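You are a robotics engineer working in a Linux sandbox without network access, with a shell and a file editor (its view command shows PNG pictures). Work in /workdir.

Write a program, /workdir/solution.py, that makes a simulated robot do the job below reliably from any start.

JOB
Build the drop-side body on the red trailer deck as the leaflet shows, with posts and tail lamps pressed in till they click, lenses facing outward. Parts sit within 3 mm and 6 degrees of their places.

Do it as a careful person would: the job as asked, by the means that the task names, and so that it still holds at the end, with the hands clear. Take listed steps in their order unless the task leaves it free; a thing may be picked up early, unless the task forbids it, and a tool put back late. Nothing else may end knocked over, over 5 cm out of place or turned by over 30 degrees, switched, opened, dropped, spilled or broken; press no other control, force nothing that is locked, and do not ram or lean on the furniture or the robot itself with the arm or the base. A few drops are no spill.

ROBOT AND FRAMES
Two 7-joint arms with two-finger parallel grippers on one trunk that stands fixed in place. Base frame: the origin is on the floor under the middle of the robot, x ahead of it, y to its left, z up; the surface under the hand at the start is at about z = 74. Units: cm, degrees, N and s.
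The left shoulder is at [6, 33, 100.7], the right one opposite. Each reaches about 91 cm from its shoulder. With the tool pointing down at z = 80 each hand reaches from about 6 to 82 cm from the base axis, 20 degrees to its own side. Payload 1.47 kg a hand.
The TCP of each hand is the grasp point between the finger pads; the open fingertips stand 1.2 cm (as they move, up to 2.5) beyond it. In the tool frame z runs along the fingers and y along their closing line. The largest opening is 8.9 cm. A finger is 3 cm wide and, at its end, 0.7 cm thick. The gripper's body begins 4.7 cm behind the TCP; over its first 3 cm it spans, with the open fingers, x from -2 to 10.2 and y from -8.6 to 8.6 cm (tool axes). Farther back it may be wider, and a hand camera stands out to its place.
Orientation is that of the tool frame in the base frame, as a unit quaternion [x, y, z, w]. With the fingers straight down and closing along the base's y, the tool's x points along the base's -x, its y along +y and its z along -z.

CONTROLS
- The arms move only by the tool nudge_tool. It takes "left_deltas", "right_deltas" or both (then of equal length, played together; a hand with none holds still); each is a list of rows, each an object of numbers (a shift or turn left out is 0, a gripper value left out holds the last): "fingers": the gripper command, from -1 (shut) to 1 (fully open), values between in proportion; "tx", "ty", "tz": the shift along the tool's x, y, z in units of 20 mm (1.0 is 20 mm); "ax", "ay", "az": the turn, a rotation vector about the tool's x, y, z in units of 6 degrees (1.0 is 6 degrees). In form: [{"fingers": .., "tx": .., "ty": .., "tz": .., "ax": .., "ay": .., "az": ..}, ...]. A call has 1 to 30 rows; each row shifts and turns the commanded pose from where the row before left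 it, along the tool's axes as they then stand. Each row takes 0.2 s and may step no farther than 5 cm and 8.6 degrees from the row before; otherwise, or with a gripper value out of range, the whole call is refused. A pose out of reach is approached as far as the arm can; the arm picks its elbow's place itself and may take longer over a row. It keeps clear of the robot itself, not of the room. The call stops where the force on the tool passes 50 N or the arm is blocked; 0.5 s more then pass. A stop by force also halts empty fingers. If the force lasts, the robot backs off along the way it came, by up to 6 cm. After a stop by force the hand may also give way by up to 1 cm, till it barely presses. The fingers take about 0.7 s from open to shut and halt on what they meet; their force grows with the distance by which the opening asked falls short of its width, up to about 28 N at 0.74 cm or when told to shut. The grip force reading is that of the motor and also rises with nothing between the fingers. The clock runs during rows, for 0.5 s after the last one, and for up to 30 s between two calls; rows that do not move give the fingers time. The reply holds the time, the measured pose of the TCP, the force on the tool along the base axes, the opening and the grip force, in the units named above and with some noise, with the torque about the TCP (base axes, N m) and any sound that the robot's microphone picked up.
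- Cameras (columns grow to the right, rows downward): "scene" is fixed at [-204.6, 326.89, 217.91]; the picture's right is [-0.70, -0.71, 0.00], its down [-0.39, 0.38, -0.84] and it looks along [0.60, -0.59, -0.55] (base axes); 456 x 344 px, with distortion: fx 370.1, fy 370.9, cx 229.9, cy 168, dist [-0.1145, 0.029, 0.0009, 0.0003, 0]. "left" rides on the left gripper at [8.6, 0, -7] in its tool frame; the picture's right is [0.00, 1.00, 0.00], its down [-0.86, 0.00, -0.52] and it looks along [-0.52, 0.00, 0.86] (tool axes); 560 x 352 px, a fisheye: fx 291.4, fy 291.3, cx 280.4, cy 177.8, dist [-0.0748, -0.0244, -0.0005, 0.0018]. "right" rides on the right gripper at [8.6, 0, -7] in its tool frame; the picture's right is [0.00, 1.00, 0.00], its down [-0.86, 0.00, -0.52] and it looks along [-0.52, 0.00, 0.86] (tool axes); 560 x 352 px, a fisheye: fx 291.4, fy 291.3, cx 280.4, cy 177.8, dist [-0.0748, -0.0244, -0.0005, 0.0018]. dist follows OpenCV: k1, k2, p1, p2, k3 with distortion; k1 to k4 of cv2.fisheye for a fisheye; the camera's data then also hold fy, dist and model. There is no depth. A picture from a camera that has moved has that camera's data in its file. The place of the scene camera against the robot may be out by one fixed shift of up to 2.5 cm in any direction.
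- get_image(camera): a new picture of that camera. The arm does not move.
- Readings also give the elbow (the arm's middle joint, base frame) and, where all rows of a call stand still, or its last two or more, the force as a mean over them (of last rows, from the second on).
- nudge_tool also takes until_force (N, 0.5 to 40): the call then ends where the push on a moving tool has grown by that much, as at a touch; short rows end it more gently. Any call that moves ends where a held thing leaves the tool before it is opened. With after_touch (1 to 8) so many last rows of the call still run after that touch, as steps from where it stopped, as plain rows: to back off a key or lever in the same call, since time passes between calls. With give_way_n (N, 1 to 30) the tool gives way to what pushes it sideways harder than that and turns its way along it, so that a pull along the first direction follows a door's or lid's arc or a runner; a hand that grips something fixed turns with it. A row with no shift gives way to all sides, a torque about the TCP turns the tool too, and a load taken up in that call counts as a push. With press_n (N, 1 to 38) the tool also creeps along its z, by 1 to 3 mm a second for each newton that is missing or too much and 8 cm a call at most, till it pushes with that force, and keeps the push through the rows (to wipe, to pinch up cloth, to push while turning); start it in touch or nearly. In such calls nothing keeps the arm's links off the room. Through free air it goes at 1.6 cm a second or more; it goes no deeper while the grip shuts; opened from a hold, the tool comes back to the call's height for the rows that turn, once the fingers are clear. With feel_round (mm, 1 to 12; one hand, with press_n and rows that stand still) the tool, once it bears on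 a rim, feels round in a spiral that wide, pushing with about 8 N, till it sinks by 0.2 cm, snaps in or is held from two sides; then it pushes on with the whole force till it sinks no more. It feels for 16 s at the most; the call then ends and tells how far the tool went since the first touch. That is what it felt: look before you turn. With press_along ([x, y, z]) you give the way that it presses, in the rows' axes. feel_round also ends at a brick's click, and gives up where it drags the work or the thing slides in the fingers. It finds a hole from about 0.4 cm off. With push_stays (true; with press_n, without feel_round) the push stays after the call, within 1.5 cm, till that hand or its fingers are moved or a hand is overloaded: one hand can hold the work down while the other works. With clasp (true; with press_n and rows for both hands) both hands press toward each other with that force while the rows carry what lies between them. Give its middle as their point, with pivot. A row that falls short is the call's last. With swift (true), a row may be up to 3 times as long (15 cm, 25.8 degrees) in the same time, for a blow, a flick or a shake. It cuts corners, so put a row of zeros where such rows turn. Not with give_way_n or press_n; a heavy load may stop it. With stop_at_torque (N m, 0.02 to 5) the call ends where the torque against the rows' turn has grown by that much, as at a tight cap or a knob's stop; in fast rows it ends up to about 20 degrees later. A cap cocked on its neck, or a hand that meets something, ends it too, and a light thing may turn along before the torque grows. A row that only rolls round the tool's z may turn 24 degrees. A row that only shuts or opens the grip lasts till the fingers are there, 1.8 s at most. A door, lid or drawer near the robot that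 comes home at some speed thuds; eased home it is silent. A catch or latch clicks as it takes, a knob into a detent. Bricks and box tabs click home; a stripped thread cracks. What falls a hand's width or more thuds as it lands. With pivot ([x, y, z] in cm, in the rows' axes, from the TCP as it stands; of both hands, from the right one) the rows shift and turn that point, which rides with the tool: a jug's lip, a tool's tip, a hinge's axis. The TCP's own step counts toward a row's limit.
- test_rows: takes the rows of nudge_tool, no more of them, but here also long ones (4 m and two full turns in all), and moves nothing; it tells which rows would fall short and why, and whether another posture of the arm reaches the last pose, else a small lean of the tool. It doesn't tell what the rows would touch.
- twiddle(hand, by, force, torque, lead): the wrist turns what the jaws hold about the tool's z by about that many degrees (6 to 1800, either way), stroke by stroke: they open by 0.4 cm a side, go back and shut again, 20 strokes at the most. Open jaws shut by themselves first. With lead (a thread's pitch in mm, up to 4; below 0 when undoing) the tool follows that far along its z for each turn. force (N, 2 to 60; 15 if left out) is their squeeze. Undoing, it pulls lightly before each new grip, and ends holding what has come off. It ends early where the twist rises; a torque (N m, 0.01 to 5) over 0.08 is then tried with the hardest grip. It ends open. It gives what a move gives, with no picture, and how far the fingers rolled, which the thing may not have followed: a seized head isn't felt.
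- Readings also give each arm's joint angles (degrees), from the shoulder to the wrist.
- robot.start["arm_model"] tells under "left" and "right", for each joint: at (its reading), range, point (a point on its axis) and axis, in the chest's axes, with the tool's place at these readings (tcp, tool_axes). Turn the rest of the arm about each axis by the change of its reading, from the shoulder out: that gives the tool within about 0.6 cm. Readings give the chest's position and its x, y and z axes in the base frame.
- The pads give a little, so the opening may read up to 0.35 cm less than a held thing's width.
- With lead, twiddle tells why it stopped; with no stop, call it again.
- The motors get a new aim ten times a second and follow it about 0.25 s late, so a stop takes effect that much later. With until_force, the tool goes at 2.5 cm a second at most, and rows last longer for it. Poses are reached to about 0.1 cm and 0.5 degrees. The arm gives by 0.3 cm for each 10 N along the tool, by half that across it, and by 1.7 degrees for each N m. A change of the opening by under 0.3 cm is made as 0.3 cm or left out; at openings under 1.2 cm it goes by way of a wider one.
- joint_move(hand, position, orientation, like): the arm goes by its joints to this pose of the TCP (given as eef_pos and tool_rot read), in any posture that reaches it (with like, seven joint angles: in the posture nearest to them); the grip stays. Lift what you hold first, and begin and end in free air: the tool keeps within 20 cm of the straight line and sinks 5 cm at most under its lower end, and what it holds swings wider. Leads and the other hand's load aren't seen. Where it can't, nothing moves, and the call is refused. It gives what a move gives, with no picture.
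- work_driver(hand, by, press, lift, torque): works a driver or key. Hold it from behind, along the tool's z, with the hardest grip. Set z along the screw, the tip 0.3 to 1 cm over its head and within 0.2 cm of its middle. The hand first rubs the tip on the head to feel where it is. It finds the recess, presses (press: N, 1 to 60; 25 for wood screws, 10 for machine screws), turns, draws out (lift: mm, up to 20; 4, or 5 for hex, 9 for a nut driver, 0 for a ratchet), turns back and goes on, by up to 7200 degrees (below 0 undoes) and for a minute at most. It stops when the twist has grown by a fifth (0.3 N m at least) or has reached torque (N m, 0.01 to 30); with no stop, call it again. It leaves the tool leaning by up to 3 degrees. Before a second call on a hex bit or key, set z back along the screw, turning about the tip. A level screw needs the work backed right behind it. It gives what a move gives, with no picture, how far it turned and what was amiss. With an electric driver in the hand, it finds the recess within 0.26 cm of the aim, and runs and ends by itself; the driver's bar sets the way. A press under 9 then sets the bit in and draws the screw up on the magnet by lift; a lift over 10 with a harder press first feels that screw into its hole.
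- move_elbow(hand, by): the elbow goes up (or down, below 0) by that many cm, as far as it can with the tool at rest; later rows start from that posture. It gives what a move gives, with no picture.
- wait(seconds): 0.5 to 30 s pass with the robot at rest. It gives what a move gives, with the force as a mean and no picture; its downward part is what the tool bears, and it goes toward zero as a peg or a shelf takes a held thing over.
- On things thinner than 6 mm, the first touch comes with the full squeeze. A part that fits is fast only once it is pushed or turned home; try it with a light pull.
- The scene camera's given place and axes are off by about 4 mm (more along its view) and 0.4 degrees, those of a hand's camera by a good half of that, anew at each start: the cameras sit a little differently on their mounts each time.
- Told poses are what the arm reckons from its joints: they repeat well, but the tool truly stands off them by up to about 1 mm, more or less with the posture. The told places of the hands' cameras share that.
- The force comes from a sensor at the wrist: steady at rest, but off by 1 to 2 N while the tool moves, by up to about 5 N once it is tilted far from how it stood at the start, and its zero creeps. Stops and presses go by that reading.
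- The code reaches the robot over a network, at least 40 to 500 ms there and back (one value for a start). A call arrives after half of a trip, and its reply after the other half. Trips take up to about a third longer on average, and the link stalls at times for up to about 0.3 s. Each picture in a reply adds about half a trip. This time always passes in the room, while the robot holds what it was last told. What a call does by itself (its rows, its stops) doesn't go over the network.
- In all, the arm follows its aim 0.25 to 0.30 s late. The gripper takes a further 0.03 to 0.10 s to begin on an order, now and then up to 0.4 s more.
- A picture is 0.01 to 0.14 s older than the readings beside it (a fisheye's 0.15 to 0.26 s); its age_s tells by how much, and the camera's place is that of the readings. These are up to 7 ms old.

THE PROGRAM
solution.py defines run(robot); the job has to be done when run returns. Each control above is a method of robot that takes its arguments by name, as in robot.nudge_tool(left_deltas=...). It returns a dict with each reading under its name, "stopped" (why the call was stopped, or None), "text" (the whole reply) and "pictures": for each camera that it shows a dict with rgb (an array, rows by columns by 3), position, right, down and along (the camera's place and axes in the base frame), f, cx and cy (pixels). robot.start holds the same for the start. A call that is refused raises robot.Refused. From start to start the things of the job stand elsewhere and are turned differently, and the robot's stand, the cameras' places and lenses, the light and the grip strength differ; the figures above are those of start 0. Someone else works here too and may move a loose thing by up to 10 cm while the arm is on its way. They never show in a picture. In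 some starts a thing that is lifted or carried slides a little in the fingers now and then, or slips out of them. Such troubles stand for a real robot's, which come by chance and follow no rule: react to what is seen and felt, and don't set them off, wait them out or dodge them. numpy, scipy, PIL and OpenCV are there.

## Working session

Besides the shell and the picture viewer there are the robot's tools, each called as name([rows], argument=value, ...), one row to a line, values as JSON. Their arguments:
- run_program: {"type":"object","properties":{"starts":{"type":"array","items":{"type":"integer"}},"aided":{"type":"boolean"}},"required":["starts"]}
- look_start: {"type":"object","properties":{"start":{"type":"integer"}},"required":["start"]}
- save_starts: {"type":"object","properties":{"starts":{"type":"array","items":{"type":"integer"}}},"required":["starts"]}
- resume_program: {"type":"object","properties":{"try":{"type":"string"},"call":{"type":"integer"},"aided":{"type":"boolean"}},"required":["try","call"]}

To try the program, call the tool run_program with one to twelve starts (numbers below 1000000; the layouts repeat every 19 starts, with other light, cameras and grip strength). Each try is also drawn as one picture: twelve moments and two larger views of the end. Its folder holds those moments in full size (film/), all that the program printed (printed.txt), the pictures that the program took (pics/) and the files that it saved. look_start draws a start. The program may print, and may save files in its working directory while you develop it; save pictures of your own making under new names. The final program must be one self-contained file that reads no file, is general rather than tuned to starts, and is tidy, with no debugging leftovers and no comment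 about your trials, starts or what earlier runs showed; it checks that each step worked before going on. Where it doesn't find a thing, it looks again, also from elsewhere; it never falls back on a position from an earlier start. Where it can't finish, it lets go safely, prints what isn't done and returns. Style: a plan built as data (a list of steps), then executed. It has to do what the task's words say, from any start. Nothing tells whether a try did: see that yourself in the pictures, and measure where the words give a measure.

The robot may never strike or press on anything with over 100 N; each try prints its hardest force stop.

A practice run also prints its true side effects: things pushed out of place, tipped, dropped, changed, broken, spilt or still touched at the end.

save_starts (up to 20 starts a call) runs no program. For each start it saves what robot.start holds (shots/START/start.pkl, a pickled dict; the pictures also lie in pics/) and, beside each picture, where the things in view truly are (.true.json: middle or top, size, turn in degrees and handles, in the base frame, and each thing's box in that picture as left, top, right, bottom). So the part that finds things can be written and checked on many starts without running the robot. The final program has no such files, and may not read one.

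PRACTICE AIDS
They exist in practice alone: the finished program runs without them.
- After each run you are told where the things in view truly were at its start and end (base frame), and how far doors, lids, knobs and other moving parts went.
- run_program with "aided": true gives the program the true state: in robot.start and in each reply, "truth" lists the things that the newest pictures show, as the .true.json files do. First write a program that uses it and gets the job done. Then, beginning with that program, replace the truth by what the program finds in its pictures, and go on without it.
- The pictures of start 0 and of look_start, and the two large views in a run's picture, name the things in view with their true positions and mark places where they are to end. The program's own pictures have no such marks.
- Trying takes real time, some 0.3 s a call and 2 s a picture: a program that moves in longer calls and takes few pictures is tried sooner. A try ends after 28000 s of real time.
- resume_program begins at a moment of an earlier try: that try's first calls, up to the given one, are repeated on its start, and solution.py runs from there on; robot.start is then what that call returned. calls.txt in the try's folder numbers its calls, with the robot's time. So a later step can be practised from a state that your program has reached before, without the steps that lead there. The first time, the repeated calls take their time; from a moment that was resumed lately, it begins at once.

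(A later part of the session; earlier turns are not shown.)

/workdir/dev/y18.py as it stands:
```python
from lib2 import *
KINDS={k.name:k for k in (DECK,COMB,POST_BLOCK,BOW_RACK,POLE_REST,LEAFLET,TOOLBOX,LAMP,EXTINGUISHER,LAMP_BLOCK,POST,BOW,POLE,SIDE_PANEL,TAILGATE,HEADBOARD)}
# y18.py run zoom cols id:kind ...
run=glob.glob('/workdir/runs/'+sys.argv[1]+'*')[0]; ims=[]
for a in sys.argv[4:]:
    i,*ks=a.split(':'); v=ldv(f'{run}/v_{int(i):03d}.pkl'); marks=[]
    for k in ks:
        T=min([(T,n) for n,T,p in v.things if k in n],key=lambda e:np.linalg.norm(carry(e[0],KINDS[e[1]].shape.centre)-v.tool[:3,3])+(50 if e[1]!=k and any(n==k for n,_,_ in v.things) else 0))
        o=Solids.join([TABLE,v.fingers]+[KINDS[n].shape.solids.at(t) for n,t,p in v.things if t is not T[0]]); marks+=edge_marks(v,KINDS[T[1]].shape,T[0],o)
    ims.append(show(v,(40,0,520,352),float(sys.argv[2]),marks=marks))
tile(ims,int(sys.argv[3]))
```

View /workdir/v/a.png

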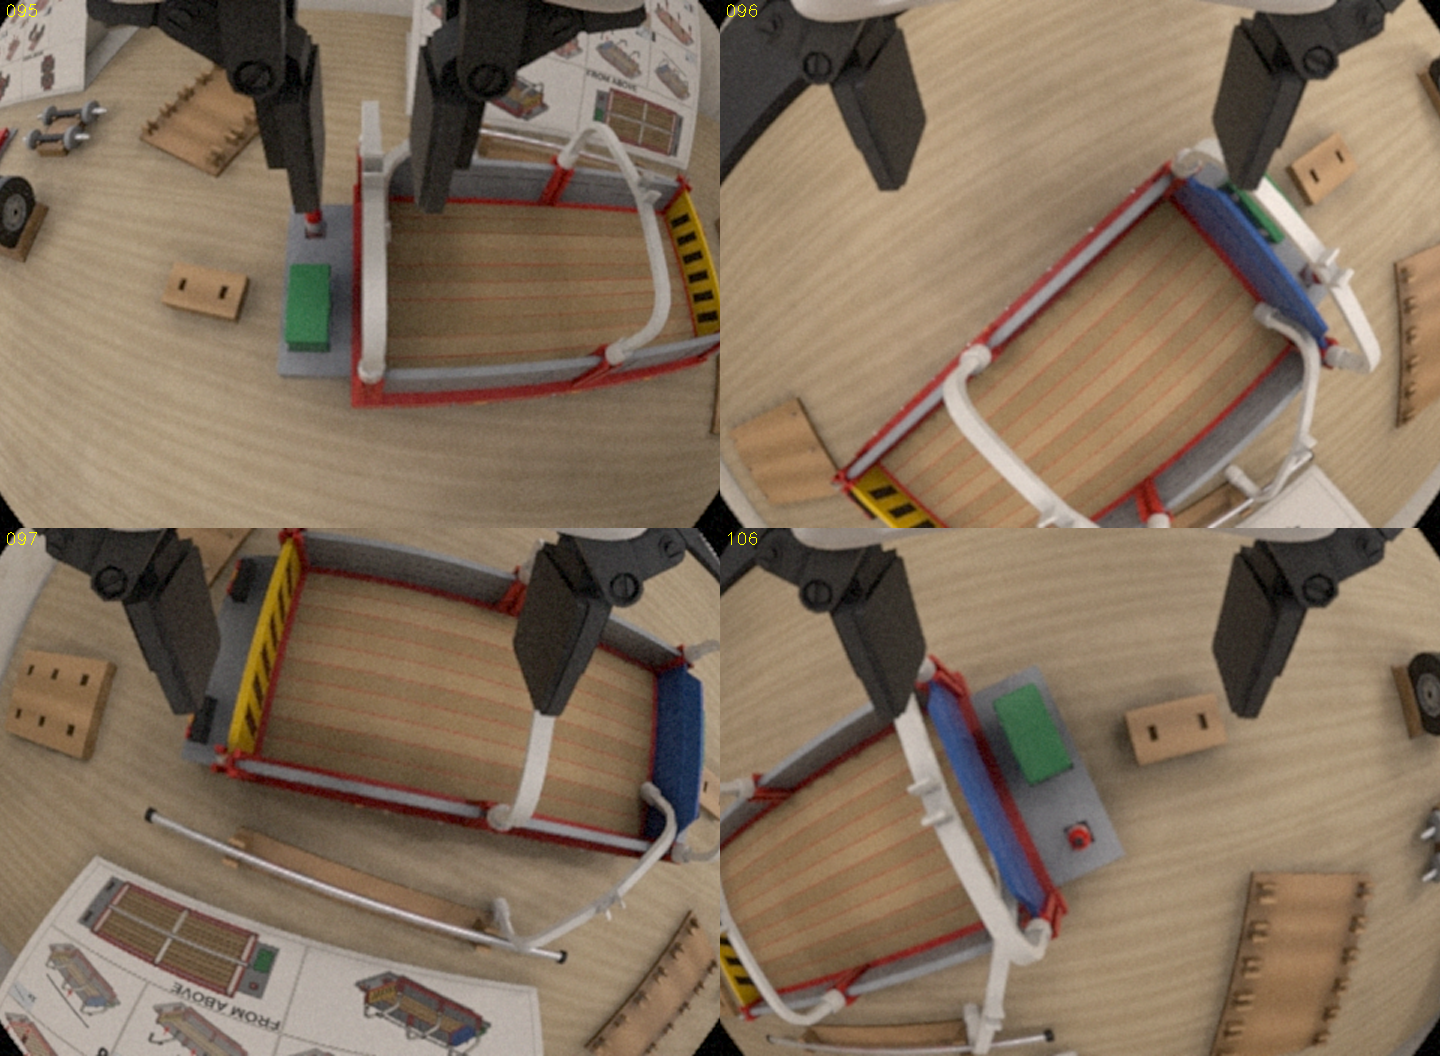

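```bash
cd /workdir/dev;  OMP_NUM_THREADS=1 python y18.py 039_start87 1.0 3 124 125 128 131 140 141 142 143 144; cat ../src/35_search.py
```

```text
# ---------------------------------------------------------------- finding things

TABLE = Solids.of([block(WOOD, (15, 115), (-80, 130), (TABLE_Z - 4, TABLE_Z))])
FOREGROUND = block(ANY, (-60, 27), (-80, 130), (TABLE_Z - 4, TABLE_Z + 0.02))
WORK_AREA = np.array([(26.0, -66.0), (100.0, 60.0)])
KIT_WIDTH = 98.0  # the stretch of the table, from its right end on, that holds only this kit
CELL = 0.4
LOOK_ALIKES = {WOOD: (), AMBER: (AMBER, YELLOW, RED), BLACK: (BLACK, HOLE),
               GREY: (GREY, STEEL), STEEL: (GREY, STEEL)}


class ColourMap:
    """What a set of views shows on level planes, leaving out known things: how well each place agrees with a colour."""

    def __init__(self, views, known, area):
        self.views, self.known = views, known
        self.grid = np.stack(np.meshgrid(*(np.arange(low, high, CELL) for low, high in area.T)), axis=-1)
        self.renders = [view.render(known) for view in views]
        self.planes, self.layers = {}, {}

    def _plane(self, height):
        """For each view: where it shows the places of this plane, and how well."""
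        points = np.dstack([self.grid, np.full(self.grid.shape[:2], height)])
        for view, (ranges, colours) in zip(self.views, self.renders):
            pixels, inside = view.pixels(points)
            pixels, span = pixels.astype(np.float32), np.linalg.norm(points - view.eye, axis=2)
            nearest = cv2.erode(np.where(colours == WOOD, np.float32(1e4), ranges), np.ones((5, 5)))
            clear = cv2.remap(nearest, pixels, None, cv2.INTER_NEAREST) > span
            yield pixels, (inside * clear * (40 / span) ** 3).astype(np.float32)

    def layer(self, colour, height, witnesses=1):
        """The map of one colour on one plane, faded where fewer views than witnesses show the place."""
        height = round(height * 2) / 2
        if (colour, height) not in self.layers:
            if height not in self.planes:
                self.planes = {height: list(self._plane(height))}
            total, weights, count = 0.0, 0.05, 0
            for view, (ranges, colours), (pixels, weight) in zip(self.views, self.renders, self.planes[height]):
                explained = np.isin(colours, (ANY, WHITE) + LOOK_ALIKES.get(colour, (colour,))) & (ranges < 1e3)
                open_pixels = cv2.erode((~explained).astype(np.float32), np.ones((5, 5)))
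                weight = weight * cv2.remap(open_pixels, pixels, None, cv2.INTER_NEAREST)
                total = total + weight * cv2.remap(view.likeness(colour), pixels, None, cv2.INTER_LINEAR)
                weights, count = weights + weight, count + (weight > 0).astype(np.uint8)
            self.layers[colour, height] = total / weights, count
        agreement, count = self.layers[colour, height]
        return agreement * np.minimum(count / np.float32(witnesses), 1)


def stencils(shape, rest, colours):
    """For each telling colour, at two heights: where on that plane the shape shows the colour."""
    solids, faces = shape.solids.at(rest), carry(rest, shape.face_points)
    size = int(np.ceil((np.linalg.norm(faces[:, :2], axis=1).max() + 2.0) / CELL))
    grid = np.stack(np.meshgrid(*[np.arange(-size, size + 1) * CELL] * 2), axis=-1).reshape(-1, 2)
    eyes = [np.array([0, 0, 45.0])] + [carry(turn(z=a), (18, 0, 45)) for a in range(0, 360, 60)]
    for colour in [colour for colour in colours if colour in shape.face_colours] or [BROWN]:
        for height in {round(2 * h) / 2 for h in np.percentile(faces[shape.face_colours == colour, 2], (50, 85))}:
            points = np.c_[grid, np.full(len(grid), height)]
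            seen = [solids.cast(eye + rest[:3, 3] * UP, unit(points - eye - rest[:3, 3] * UP))[1] for eye in eyes]
            share = np.mean(np.array(seen) == colour, axis=0).reshape(2 * size + 1, -1).astype(np.float32)
            if share.max() > 0.3:
                inner = share ** 2
                ring = cv2.dilate((share > 0.4 * share.max()).astype(np.float32), np.ones((7, 7))) * (1 - share) ** 3
                yield colour, height, inner.sum(), inner / inner.sum() - 0.8 * ring / ring.sum()


def likely_poses(colour_map, shape, rest, colours, period, count):
    """The most promising poses of a shape that lies as in rest, at any place and heading."""
    tints, heights, areas, kernels = zip(*stencils(shape, rest, colours))
    layers, size = list(map(colour_map.layer, tints, heights)), len(kernels[0])
    step = min(20.0, np.degrees(1.0 / (CELL * size / 2 - 1.6)))
    found = []
    for yaw in np.linspace(0, period, max(1, int(np.ceil(period / step))), endpoint=False):
        warp = cv2.getRotationMatrix2D((size // 2, size // 2), -yaw, 1)
        scores = [cv2.filter2D(layer, -1, cv2.warpAffine(kernel, warp, (size, size)), borderType=cv2.BORDER_CONSTANT)
                  for layer, kernel in zip(layers, kernels)]
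        score = np.exp(np.average(np.log(np.maximum(scores, 0) + 0.05), axis=0, weights=np.sqrt(areas))) - 0.05
        rows, columns = np.nonzero((score >= cv2.dilate(score, np.ones((5, 5)))) & (score > 0.04))
        found += [(score[r, c], yaw, colour_map.grid[r, c]) for r, c in zip(rows, columns)]
    chosen = []
    for score, yaw, place in sorted(found, key=lambda entry: -entry[0])[:3000]:
        nearby = [(np.linalg.norm(place - p), abs((yaw - y + period / 2) % period - period / 2))
                  for _, y, p in chosen if np.linalg.norm(place - p) < 3.0]
        if len(nearby) < 3 and all(gap > 1.5 or turned > 2.5 * step for gap, turned in nearby):
            chosen.append((score, yaw, place))
        if len(chosen) == count:
            break
    return [(score, shift(*place) @ turn(z=yaw) @ rest) for score, yaw, place in chosen]


def tumbled_poses(colour_map, shape, colours, count=5, swarm=1500):
    """The most promising poses of a shape that may lean in any way: a swarm of poses climbs toward its colours."""
    heights, chance = TABLE_Z + np.arange(-0.5, 22, 0.5), np.random.default_rng(0)
    volume = np.array([[colour_map.layer(colour, height, 2) for colour in colours] for height in heights]) ** 2
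    volume = np.concatenate([volume, volume.max(axis=1, keepdims=True)], axis=1).transpose(1, 3, 2, 0)
    origin, cell = np.r_[colour_map.grid[0, 0], heights[0]], np.array([CELL, CELL, 0.5])
    taken = colour_map.known.fill(origin, cell, volume.shape[1:])
    volume[:-1, taken], volume[-1, taken] = -1, 0
    inner = chance.choice(np.nonzero(np.isin(shape.face_colours, colours))[0], 70)
    outer = shape.face_points + shape.face_normals
    points = np.vstack([shape.face_points[inner], chance.choice(outer[shape.solids.gaps(outer).min(axis=0) > 0.9], 50)])
    points -= shape.centre
    tints = [colours.index(colour) for colour in shape.face_colours[inner]] + [-1] * 50
    weights = np.r_[np.full(70, 1 / 70), np.full(50, -0.7 / 50)]
    levers = np.sqrt((points ** 2).sum(axis=1).mean() - (points ** 2).mean(axis=0))

    def worth(places, turns):
        cells = np.rint((points @ np.swapaxes(turns, 1, 2) + places[:, None] - origin) / cell).astype(int)
        x, y, z = np.clip(cells, 0, np.array(volume.shape[1:]) - 1).T
        return volume[tints, x.T, y.T, z.T] @ weights

    odds = volume[-1].ravel().astype(float) ** 4 + 1e-12
    seeds = np.transpose(np.unravel_index(chance.choice(len(odds), swarm, p=odds / odds.sum()), volume.shape[1:]))
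    turns = Rotation.from_quat(chance.normal(size=(swarm, 4))).as_matrix()
    places = origin + seeds * cell - (turns @ chance.choice(points[:70], swarm)[..., None])[..., 0]
    scores = worth(places, turns)
    for stride in np.geomspace(1.2, 0.08, 120):
        steps = stride * chance.normal(size=(swarm, 6)) * (chance.random((swarm, 6)) < 0.6)
        new_places = places + (turns @ steps[:, :3, None])[..., 0]
        new_turns = turns @ Rotation.from_rotvec(steps[:, 3:] / levers).as_matrix()
        new_scores = worth(new_places, new_turns)
        better = new_scores > scores
        places[better], turns[better], scores[better] = new_places[better], new_turns[better], new_scores[better]
    chosen = []
    for i in np.argsort(-scores)[:300]:
        T = pose(places[i], turns[i]) @ pose(-shape.centre)
        apart = (shape.solids.at(other).gaps(carry(T, shape.face_points[inner])).min(axis=0).mean() for other in chosen)
        if len(chosen) < count and all(gap > 0.2 for gap in apart):
            chosen.append(T)
    return chosen


def colour_agreement(shape, T, sights):
    """How well the faces of a shape show their colours, and how many cm2 of them are in sight."""
    total = area = 0.0
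    for view, others in sights:
        points, eye = carry(T, shape.face_points), view.eye
        pixels, inside = view.pixels(points)
        rays = unit(points - eye)
        facing = -(rays * (shape.face_normals @ T[:3, :3].T)).sum(axis=1)
        keep = inside & (facing > 0.1) & (shape.face_colours != ANY)
        keep &= np.arange(len(keep)) % (1 + keep.sum() // 400) == 0
        met = Solids.join([shape.solids.at(T), others]).cast(eye, rays[keep])[0]
        keep[keep] = met > np.linalg.norm(points[keep] - eye, axis=1) - 0.05
        weights = (facing * shape.face_areas)[keep]
        total += float(weights @ view.agreement(shape.face_colours[keep], pixels[keep]))
        area += float(weights.sum())
    return total / (area + 1e-6), area


def uprightness(kind, T, sights):
    """Above 0 if a panel's dark markings lie as they should at this pose, below 0 if it is upside down."""
    lines = np.array([(x, 0.3, z + aside)
                      for x in np.linspace(-6, 6, 61) for z in kind.marks for aside in (-0.3, 0, 0.3)])
    contrasts = []
    for view, others in sights:
        eye = view.eye
        front = T @ BOTH_SIDES[int(carry(inverse(T), eye)[1] < 0)]
        points = np.array([carry(front, lines), carry(front @ UPSIDE_DOWN, lines)])
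        (pixels, inside), rays = view.pixels(points), points - eye
        free = others.cast(eye, unit(rays).reshape(-1, 3))[0].reshape(2, -1) > np.linalg.norm(rays, axis=2) - 0.1
        clear = (inside & free & (unit(rays) @ front[:3, 1] < -0.45)).reshape(2, -1, 3).all(axis=(0, 2))
        shades = view.shades(pixels)
        contrasts += list(((shades[0] - shades[1]).reshape(-1, 3) @ (0.5, -1, 0.5))[clear])
    return np.sum(contrasts) / (len(contrasts) + 30)


def cap_offset(T, view, others):
    """How far along the pole its dark end caps lie from where this pose has them; 0 if the view does not tell."""
    offsets, eye, worth = np.arange(-5, 5.01, 0.1), view.eye, 0.0
    near_side = 0.3 * unit(carry(inverse(T), eye) * (0, 1, 1))
    for end in (-1, 1):
        points = carry(T, (offsets[:, None] + end * np.array([16.7, 17.55, 18.5]))[..., None] * (1, 0, 0) + near_side)
        (pixels, inside), rays = view.pixels(points), points - eye
        free = others.cast(eye, unit(rays).reshape(-1, 3))[0].reshape(-1, 3) > np.linalg.norm(rays, axis=2) - 0.3
        clear = (inside & free & (np.abs(unit(rays) @ T[:3, 0]) < 0.85)).all(axis=1)
        inner, cap, outer = view.shades(pixels).T
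        worth += clear * np.maximum(np.minimum(inner, outer) - cap, 0) * view.agreement(STEEL, pixels[:, 0])
    peak = np.maximum(worth - 0.4 * worth.max(), 0) * (np.abs(offsets - offsets[worth.argmax()]) < 1)
    return np.average(offsets, weights=peak) if worth.max() > 0.3 else 0.0


def best_views(views, point, count):
    """The views that show this point largest."""
    def worth(view):
        off_centre = np.linalg.norm((view.pixels(point)[0] - view.centre) / view.focal)
        return (1.3 - off_centre ** 2) / np.linalg.norm(point - view.eye)
    return sorted((view for view in views if view.shows(point)), key=worth, reverse=True)[:count]


def level_pivot(shape, T):
    """A frame in the middle of the shape whose axes are those of the base."""
    return pose(shape.centre, T[:3, :3].T)


def verify(shape, guess, freedom, views, others, reaches=(7, 4, 2)):
    """Fits the shape near a guess.  The fit's merit tells how well both edges and colours agree."""
    pivot = level_pivot(shape, guess)
    sights = [(view, Solids.join([others, view.fingers])) for view in best_views(views, (guess @ pivot)[:3, 3], 4)]
    fit = fit_shape(shape, guess, freedom, sights, reaches, pivot)
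    fit.merit = fit.support * colour_agreement(shape, fit.T, sights)[0] * min(1.0, fit.amount / 8) if sights else 0.0
    return fit


def tumbled_fits(colour_map, shape, colours, hints):
    """Fits of a shape that may lean in any way, best first.  Its colours leave open which way round it lies."""
    def fit(T, reaches, looseness=1.0):
        freedom = looseness * np.array([0.4, 0.4, 0.4, 8, 8, 8])
        return verify(shape, T, freedom, colour_map.views, colour_map.known, reaches)

    def best_first(fits):
        resting = (fit for fit in fits if abs(colour_map.known.gaps(carry(fit.T, shape.body.points)).min()) < 0.5)
        return sorted(resting, key=lambda fit: -fit.merit)

    centre, chance = pose(shape.centre), np.random.default_rng(0)
    flips = [centre @ flip @ inverse(centre) for flip in (np.eye(4), turn(x=180), turn(y=180), turn(z=180))]
    rough = [fit(T @ flip, (5, 3)) for T in tumbled_poses(colour_map, shape, colours) for flip in flips]
    rough += [fit(T, (5, 3)) for T in hints]
    fits = best_first(fit(best.T, (4, 3, 2)) for best in sorted(rough, key=lambda fit: -fit.merit)[:4])
    for edge in chance.integers(len(shape.edges), size=40 * bool(fits)):  # tips the best about one of its edges
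        point, way = shape.edge_points[edge], shape.edge_ways[edge]
        hinge = pose(point + chance.normal(0, 0.5) * way, rotation_of(chance.uniform(-55, 55) * way)) @ pose(-point)
        if not colour_map.known.meet(carry(fits[0].T @ hinge, shape.body.points), -1.0):
            fits[:1] = best_first([fits[0], fit(fits[0].T @ hinge, (9, 5, 3, 2), 2.0)])[:1]
    return fits


def lies_level(shape, T, known):
    """Whether one level top bears nearly all of the shape at this pose."""
    footprint = carry(T, shape.body.points)
    footprint[:, 2] = footprint[:, 2].min()
    below, above = (known.gaps(footprint + rise * UP).min(axis=0) for rise in (-0.3, 0.45))
    return ((below < 0) & (above > -0.3)).mean() > 0.9


def search(colour_map, shape, rests, colours, tries=8, tumbled=False):
    """Fits of a shape, best first.  rests lists how it may lie, with the yaw after which that looks the same."""
    fits = []
    for rest, period in rests:
        seeds = likely_poses(colour_map, shape, rest, colours, period, tries)
        fits += [verify(shape, T, (0.6, 0.6, 0.06, 0.3, 0.3, 8), colour_map.views, colour_map.known)
                 for score, T in seeds if score > 0.4 * seeds[0][0]]
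    fits = [fit for fit in fits if not colour_map.known.meet(carry(fit.T, shape.face_points) + 0.6 * UP, -0.45)]
    if tumbled:
        hints = [fit.T for fit in sorted(fits, key=lambda fit: -fit.merit)[:2]]
        fits = [fit if lies_level(shape, fit.T, colour_map.known) else fit.doubted(0.8) for fit in fits]
        fits += [fit.doubted(0.85) for fit in tumbled_fits(colour_map, shape, colours, hints)]
    return sorted(fits, key=lambda fit: -fit.merit)


def find_leaflet(views, known):
    """The leaflet leans on its stand at the back of the table and faces the robot."""
    shape = LEAFLET.shape
    sights = [(view, Solids.join([known, view.fingers])) for view in best_views(views, np.array([86.0, 0.0, 80.0]), 4)]
    guesses = [shift(x, y, TABLE_Z) @ turn(z=yaw)
               for x in range(74, 99, 3) for y in range(-30, 31, 5) for yaw in (-16, -8, 0, 8, 16)]
    face = shape.face_points[shape.face_normals[:, 0] < -0.5][::7]
    strip = np.array([(x, y, 0) for x in (-1.5, -3.0) for y in np.linspace(-21, 21, 15)]
                     + [(x, y, 0) for x in (1.0, 4.0, 7.0) for y in (-25, -23, 23, 25)])

    def share(points, colours):
        seen = [np.maximum(*(view.agreement(colour, pixels[inside]) for colour in colours))
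                for view, _ in sights for pixels, inside in [view.pixels(points)]]
        return np.concatenate(seen).sum() / (sum(map(len, seen)) + 10)

    guesses.sort(key=lambda T: -share(carry(T, face), (WHITE, GREY)) * share(carry(T, strip), (WOOD, BROWN)) ** 2)
    best, guesses = Fit(guesses[0]), guesses[:6]
    for _ in range(3):
        for guess in guesses:
            start = shift(guess[0, 3], guess[1, 3], TABLE_Z) @ turn(z=heading(guess))
            fit = verify(shape, start, (2, 3, 0.2, 0.3, 1.5, 5), [view for view, _ in sights], known, (20, 12, 6, 3))
            best = max(best, fit, key=lambda fit: fit.support)
            if best.support > 0.85:
                return best
        guesses = [best.T @ shift(x, y) @ turn(z=yaw)
                   for y in (-4, 4, 0, -8, 8) for x, yaw in ((0, 0), (-3, 0), (2, -10), (2, 10))]
    return best


def table_end(views, known):
    """Where the table ends on the right; a wall stands there."""
    colour_map = ColourMap(views, known, np.array([(35.0, -76.0), (90.0, -46.0)]))
    bare = np.percentile(colour_map.layer(WOOD, TABLE_Z), 75, axis=1) < 0.55
    return colour_map.grid[bare, 0, 1].max(initial=-76.0)


class Clutter:
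    """The wall, and columns that enclose whatever else stands on the table: all that no view has seen past."""

    CELL, LEVELS = 1.5, TABLE_Z + np.arange(0.8, 34, 2.0)

    def __init__(self, views, known):
        self.edge = table_end(views, known)
        self.xs, self.ys = np.arange(36, 101, self.CELL), np.arange(self.edge + KIT_WIDTH, 78, self.CELL)
        self.voxels = np.stack(np.meshgrid(self.xs, self.ys, self.LEVELS, indexing="ij"), axis=-1)
        self.free, self.seen = np.zeros(self.voxels.shape[:3], bool), np.zeros(self.voxels.shape[:3], int)
        for view in views:
            self.seen += self.carve(view, known, wary=False)

    def carve(self, view, known, wary=True):
        """Frees what lies before the bare table and, unless wary, before known things.  Returns what is in sight."""
        ranges, colours = view.render(known)
        wooden = ((view.likeness(WOOD) > 0.4) & (view.likeness(HOLE) < 0.85)).astype(np.uint8)
        explained = cv2.erode(wooden, np.ones((11, 11) if wary else (3, 3)))
        if not wary:
            explained |= cv2.dilate(((colours != WOOD) & (ranges < 1e3)).astype(np.uint8), np.ones((9, 9)))
        pixels, in_sight = view.pixels(self.voxels)
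        column, row = np.rint(np.where(in_sight[..., None], pixels, 0)).astype(int).transpose(3, 0, 1, 2)
        nearest = cv2.erode(ranges, np.ones((9, 9)))[row, column]
        in_sight &= np.linalg.norm(self.voxels - view.eye, axis=3) < nearest + 2.0
        self.free |= in_sight & (explained[row, column] > 0) & (nearest < 1e3)
        return in_sight

    def pieces(self):
        solid, half = ~self.free & (self.seen[..., :1] > 0), self.CELL / 2
        for level in (3, 2, 1, 0):
            solid[..., level] |= solid[..., level + 1] & (self.seen[..., level + 1] > 1)
        pieces = [block(ANY, (-30, 120), (self.edge - 20, self.edge), (TABLE_Z - 4, 200))]
        for y, counts in zip(self.ys, np.cumprod(solid, axis=2).sum(axis=2).T):
            for count, run in itertools.groupby(zip(counts, self.xs), key=lambda entry: entry[0]):
                run = [x for _, x in run]
                if count:
                    pieces.append(block(ANY, (run[0] - half, run[-1] + half), (y - half, y + half),
                                        (TABLE_Z, self.LEVELS[count - 1] + 1.0)))
        return pieces
```

View /workdir/v/a.png

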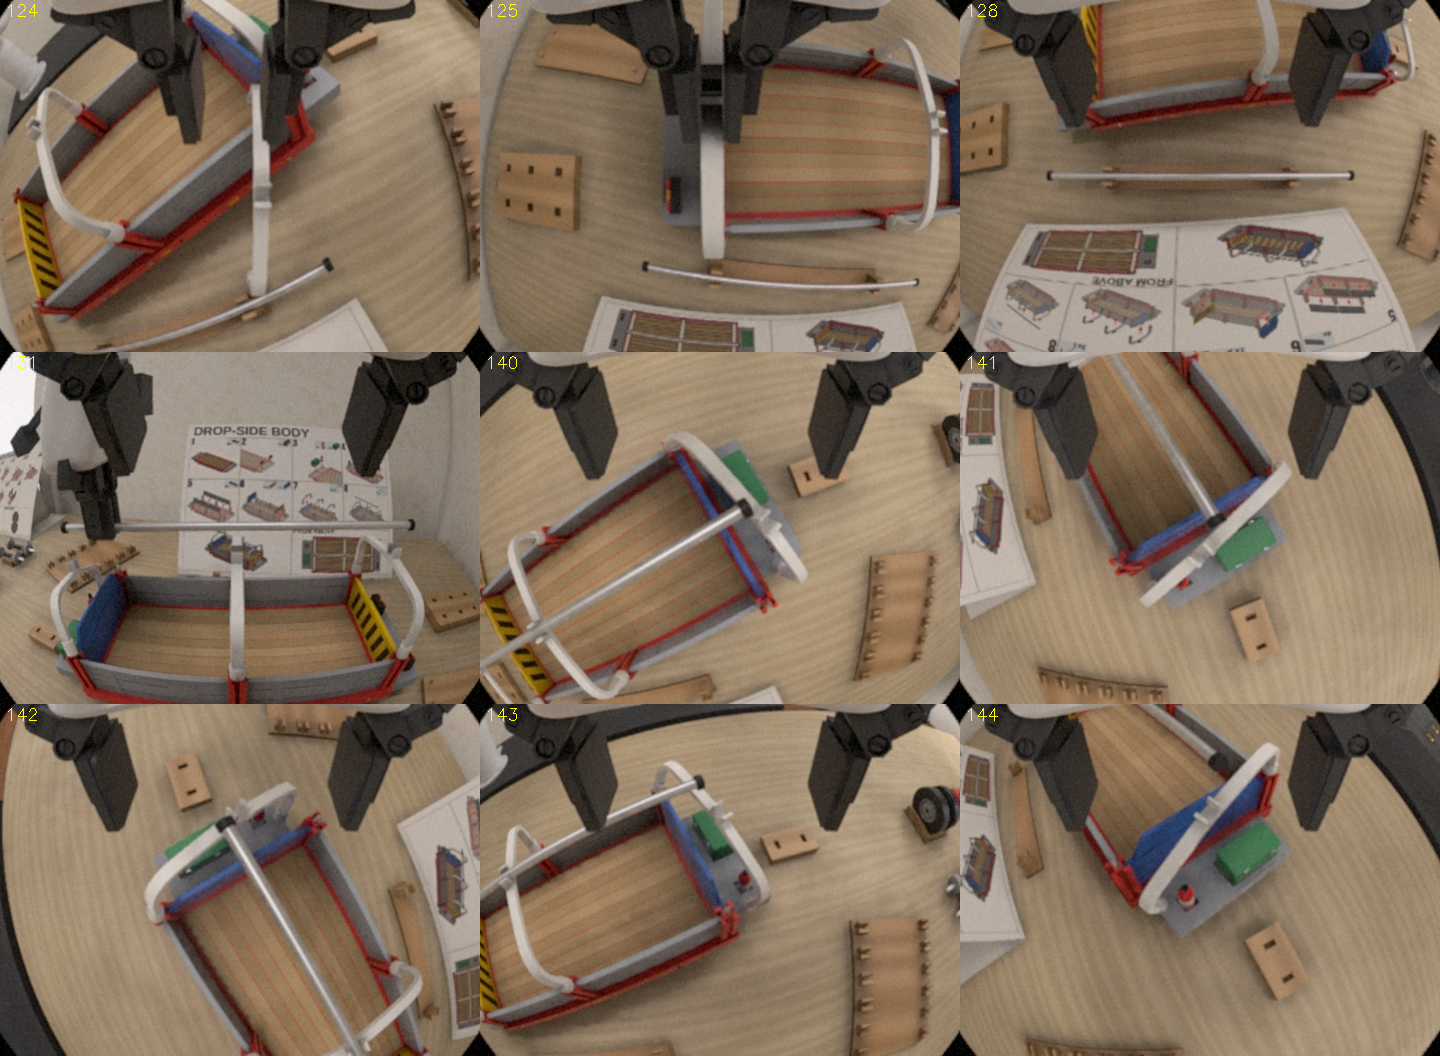

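```bash
cd /workdir/dev; cat lib2.py; echo ------; cat y59.py; echo ------; cat y53.py; ls ../runs/039_start87/s_*
```

```text
import glob,pickle,sys,time,json
sys.path.insert(0,'/workdir/dev')
import und
from und import load,save,grid
for _f in sorted(glob.glob('/workdir/src/*.py')): exec(compile(open(_f).read(),_f,'exec'))
np.set_printoptions(precision=2,suppress=True,linewidth=190)
def ldv(f):
    v=View.__new__(View); d=load(f); d={k:x for k,x in d.items() if k not in('fingers','clear','likeness')}; v.__dict__.update(d); v.image=v.image.astype(np.float32); return v
CAL=load('/workdir/dev/cal19b.pkl')
def views_of(s):
    d=glob.glob(f'/workdir/runs/01[12]_start{s}')[0]; vs=[ldv(f) for f in sorted(glob.glob(d+'/v_*.pkl'))]
    for v in vs: v.mount=CAL[s][1][v.hand]
    return vs
def tt(n,s):
    out=[]
    for c in('left','right','scene'):
        for t in json.load(open(f'/workdir/shots/{s}/pics/000_{c}.true.json'))['things']:
            if t['name']==n and not any(np.allclose(t['centre'],o['centre']) for o in out): out.append(t)
    return out
def show(v,box=None,s=2,g=.75,marks=None):
    im=(255*np.clip(v.image/255,0,1)**g).astype(np.uint8)
    im=cv2.resize(im,None,fx=s,fy=s,interpolation=cv2.INTER_CUBIC)
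    for pts,c in marks or []:
        px,ins=v.pixels(pts)
        for p in px[ins]:
            x,y=np.rint((p+.5)*s-.5).astype(int); im[y:y+1+(s>=2),x:x+1+(s>=2)]=c
    if box is not None:
        if len(box)==3:
            c=v.pixels(np.array(box[0],float))[0]; x=int(np.clip(c[0]-box[1]/2,0,560-box[1])); y=int(np.clip(c[1]-box[2]/2,0,352-box[2])); box=(x,y,x+box[1],y+box[2])
        im=im[int(box[1]*s):int(box[1]*s)+int((box[3]-box[1])*s),int(box[0]*s):int(box[0]*s)+int((box[2]-box[0])*s)]
    im=np.ascontiguousarray(im[::-1,::-1]); cv2.putText(im,str(getattr(v,'name','')),(5,16),0,0.55,(255,255,0),1); return im
def edge_marks(view,shape,T,others):
    e=expected_edges(view,shape,T,others)
    if not len(e.points): return []
    rays,trust=match_edges(view,e,T,2); err=edge_errors(view,e,T,rays)[0]; ok=(trust>.3)&(abs(err)<1.2); P=carry(T,e.points)
    return [(P[ok],(0,255,0)),(P[~ok],(255,0,255))]
def tile(ims,cols,out='/workdir/v/a.png'):
    h=max(i.shape[0] for i in ims); w=max(i.shape[1] for i in ims); M=np.zeros(((len(ims)+cols-1)//cols*h,cols*w,3),np.uint8)
    for k,i in enumerate(ims): M[k//cols*h:k//cols*h+i.shape[0],k%cols*w:k%cols*w+i.shape[1]]=i
    save(out,M)
def rect(view,F,ur,vr,ppc,gamma=1.0):
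    a=np.arange(ur[0],ur[1],1/ppc); b=np.arange(vr[0],vr[1],1/ppc)
    P=F[:3,3]+a[None,:,None]*F[:3,0]+b[:,None,None]*F[:3,1]
    m=view.pixels(P)[0].astype(np.float32)
    im=cv2.remap(view.image,m,None,cv2.INTER_CUBIC); im=(255*np.clip(im/255,0,1)**gamma).astype(np.uint8)
    return grid(im,ur,vr,ppc)
def edge_table(shape,sights,minn=8):
    """sights: (view, T, others)"""
    rows={}
    for v,T,o in sights:
        e=expected_edges(v,shape,T,o)
        if not len(e.points): continue
        r,tr=match_edges(v,e,T,3); err,sl,_=edge_errors(v,e,T,r); sl=sl@T[:3,:3]
        for p,w,r,s,t in zip(e.points,e.ways,err,sl,tr):
            if t<.3 or abs(r)>3: continue
            a=int(np.argmax(abs(w))); k=(a,)+tuple(np.round(np.delete(p,a),2)); rows.setdefault(k,[]).append(np.r_[np.delete(s,a),r])
    for k in sorted(rows):
        A=np.array(rows[k])
        if len(A)<minn: continue
        d=-np.linalg.solve(A[:,:2].T@A[:,:2]+np.eye(2)*50,A[:,:2].T@A[:,2]); print('xyz'[k[0]],np.array(k[1:]),len(A),'->',np.array(k[1:])+d)
def campose(pic): return camera_pose(pic)
def toolpose(st,h): return pose(st[h+'_eef_pos'],Rotation.from_quat(st[h+'_tool_rot']).as_matrix())
def V(n,h,run='005_start3'):
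    st=load('/workdir/shots/3/start.pkl'); M=inverse(toolpose(st,h))@campose(st['pictures'][h]); pic=load(f'/workdir/runs/{run}/snap_{n}.pkl')['pic']
    v=View(h,pic,campose(pic)@inverse(M),load('/workdir/dev/cal3.pkl')[0][h],white_balance(st['pictures'][h]['rgb'])); v.name=n; return v
def oth(v,extra=[]): return Solids.join([TABLE,v.fingers]+extra)
def smooth_support(shape,T,v,o):
    e=expected_edges(v,shape,T,o)
    if not len(e.points): return 0,0
    r,tr=match_edges(v,e,T,3); err=edge_errors(v,e,T,r)[0]
    return float(e.weights@(np.minimum(1.5*tr,1)/(1+(err/.8)**2))),float(e.weights.sum())
def tune(make,par,groups,free,steps=(.08,.04,.02),fixed=()):
    """groups: [ [T, views, extra] ]; coordinate descent over the sizes"""
    def cost(par,keep=False):
        S,off=make(**par); a=b=0
        for g in groups:
            sights=[(v,oth(v,g[2])) for v in g[1]]; T0=g[0]@off
            T=fit_shape(S,T0,free,sights,(3,2),level_pivot(S,T0)).T
            if keep: g.append(T) if len(g)==3 else g.__setitem__(3,T)
            for v,o in sights: x,y=smooth_support(S,T,v,o); a+=x; b+=y
        return a/b
    best=cost(par); print('start %.3f'%best)
    for st in steps:
        for k in par:
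            if k in fixed: continue
            for d in(st,-st):
                moved_=False
                while True:
                    q=dict(par); q[k]=round(par[k]+d,3); c=cost(q)
                    if c>best+.001: best,par,moved_=c,q,True
                    else: break
                if moved_: break
        print('%.3f'%best,par)
    cost(par,True); return make(**par)[0]
KINDS={k.name:k for k in (DECK,COMB,POST_BLOCK,BOW_RACK,POLE_REST,LEAFLET,TOOLBOX,LAMP,EXTINGUISHER,LAMP_BLOCK,POST,BOW,POLE,SIDE_PANEL,TAILGATE,HEADBOARD)}
import re
def seats_of(run):
    """(kind, first view, rim heights, final height, check view)"""
    out=[]; cur=None
    for l in open(run+'/log.txt'):
        if re.match(r'[A-Z]{3,} ',l):
            cur=None
            if l.startswith('SEAT'): cur=dict(kind=re.match(r'SEAT (.*?) (left|right)',l).group(1),views=[],fit=None,h=[],fin=None,lean=int(l.split('lean ')[1].split()[0])); out.append(cur)
        elif cur is not None:
            if 'FIND AGAIN' in l: cur=None
            elif ' look ' in l: cur['views'].append(int(l.split()[-1]))
            elif l.startswith('  fit') and cur['fit'] is None: cur['fit']=[float(x) for x in re.search(r'\[(.*?)\]',l).group(1).split()]
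            elif 'inserted' in l and cur['fin'] is None: cur['fin']=float(l.split()[-1][:-1]); cur['ok']='True' in l
            elif 'misfit' in l: cur['check']=cur['views'][-1]
    return [c for c in out if c['views']]
def others_in(v,T): return Solids.join([TABLE,v.fingers]+[KINDS[m].shape.solids.at(t) for m,t,p in v.things if t is not T])
def snap(run,call,start=None):
    d=load(f'/workdir/runs/{run}/s_{call:04d}.pkl')
    class Rb: start=load(f"/workdir/shots/{int(run.split('start')[1])%19}/start.pkl")
    Rb.start.update({k:v for k,v in d['start'].items() if k!='pictures'})
    B=Builder(Rb); b=B.bench; b.clutter=d['clutter']; b.things=[Thing(KINDS[n],l) for n,l,_,_ in d['things']]; b.deck=b.things[0]
    for t,(_,_,p,seat) in zip(b.things,d['things']):
        t.parent=None if p is None else b.arms[HANDS.index(p)] if isinstance(p,str) else b.things[p]; t.seat=None if seat is None else PLAN[seat[0]].seats[seat[1]]
        if isinstance(p,str): t.parent.load=t
    for t,(lost,so) in zip(b.things,d['extra']): t.lost=lost; t.socket=so and (b.things[so[0]],so[1])
    for a,(m,aim,bal,g,tm) in zip(b.arms,d['arms']):
        a.mount,a.aim,a.T=m,aim,aim; a.joints=a.kinematics.solve(aim)[0][0]; a.grip=None if g is None else a.load.kind.grips[g]
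        if a.grip: a.opening=a.grip.width
    return B
def desc(r):
    o=''
    for m in r:
        t=m.place@m.grip.tool; o+=f"{m.act[0]}{m.arm.hand[0].upper()}{np.degrees(np.arccos(np.clip(-t[2,2],-1,1))):.0f}"; st=strains(m.arm,t)[0]; o+=(f'({st:.0f})' if st>8 else '')+'-'
    return o[:-1]
------
from y53 import *
cs=list(cases())
for n in map(int,sys.argv[1:]):
    c=cs[n]; b,part,cm,rests=setup(c); shape=part.kind.shape
    t=time.time(); fits=search(cm,shape,rests,part.kind.colours,tumbled=True); f=fits[0]
    T=f.T; flat=level(T,rests); leans=shape.offset(flat,T)>.3; part.put(T if leans else flat,None)
    step=[s for s in PLAN if s.kind is part.kind][0]; t1=time.time()-t
    seats=[s for s in step.seats if not any(x.seat is s for x in b.things)]
    print(n,c['kind'],c['line'][8:].replace('NoneType ','').replace('truth None',''),'\n    %.2f'%f.merit,carry(f.T,shape.centre),f.T[2,:3],'leans' if leans else 'flat','%.0fs'%t1,desc(plan_moves(b,part,seats) or plan_clearing(b,part) or plan_sweep(b,part)))
------
from lib2 import *
def cases():
    for f in sorted(glob.glob('/workdir/runs/0[2-9]*/log.txt')+glob.glob('/workdir/runs/019*/log.txt')):
        L=open(f).read().split('\n'); run=f.split('/')[-2]; cur=None
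        for i,l in enumerate(L):
            if l.startswith('== resume'): call=int(l.split()[-1])
            if 'FIND AGAIN' in l: cur=dict(run=run,call=call,kind=l.split('AGAIN ')[1],views=[],merit=None)
            elif cur and ' look ' in l: cur['views'].append(int(l.split()[-1]))
            elif cur and re.match(r'  search [0-9]',l): cur['merit']=float(l.split()[1])
            elif cur and 'FOUND' in l:
                cur['at']=np.array([float(x) for x in re.search(r'\[(.*?)\]',l).group(1).split()]); cur['line']=l
                if cur['merit'] is not None and KINDS[cur['kind']].entry: yield cur
                cur=None
def setup(c):
    B=snap(c['run'],c['call']); b=B.bench; part=[t for t in b.things if t.lost and t.kind.name==c['kind']][0]
    vs=[ldv(f"/workdir/runs/{c['run']}/v_{i:03d}.pkl") for i in c['views']]
    known=b.scenery(without=[part]+[a.load for a in b.arms]); shape=part.kind.shape; centre=c['at']
    rests=[r for h in b.floors(centre) for r in part.kind.lying(h)]
    cm=ColourMap(best_views(vs,centre,4),known,square(centre,8+1.5*shape.radius))
    return b,part,cm,rests
if __name__=='__main__':
    cs=list(cases()); print(len(cs))
    for i,c in enumerate(cs): print(i,c['run'],c['call'],c['kind'],c['merit'],c['line'][8:].replace('NoneType ','').replace('truth None',''))
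../runs/039_start87/s_0031.pkl
../runs/039_start87/s_0060.pkl
../runs/039_start87/s_0086.pkl
../runs/039_start87/s_0095.pkl
../runs/039_start87/s_0110.pkl
../runs/039_start87/s_0144.pkl
../runs/039_start87/s_0150.pkl
../runs/039_start87/s_0163.pkl
../runs/039_start87/s_0183.pkl
../runs/039_start87/s_0201.pkl
../runs/039_start87/s_0216.pkl
../runs/039_start87/s_0231.pkl
../runs/039_start87/s_0247.pkl
../runs/039_start87/s_0262.pkl
../runs/039_start87/s_0277.pkl
../runs/039_start87/s_0294.pkl
../runs/039_start87/s_0309.pkl
../runs/039_start87/s_0325.pkl
../runs/039_start87/s_0341.pkl
../runs/039_start87/s_0349.pkl
../runs/039_start87/s_0365.pkl
../runs/039_start87/s_0373.pkl
../runs/039_start87/s_0400.pkl
../runs/039_start87/s_0417.pkl
../runs/039_start87/s_0432.pkl
../runs/039_start87/s_0440.pkl
../runs/039_start87/s_0454.pkl
../runs/039_start87/s_0524.pkl
../runs/039_start87/s_0539.pkl
../runs/039_start87/s_0550.pkl
../runs/039_start87/s_0577.pkl
../runs/039_start87/s_0597.pkl
../runs/039_start87/s_0639.pkl
../runs/039_start87/s_0668.pkl
../runs/039_start87/s_0673.pkl
../runs/039_start87/s_0721.pkl
../runs/039_start87/s_0727.pkl
../runs/039_start87/s_0799.pkl
```

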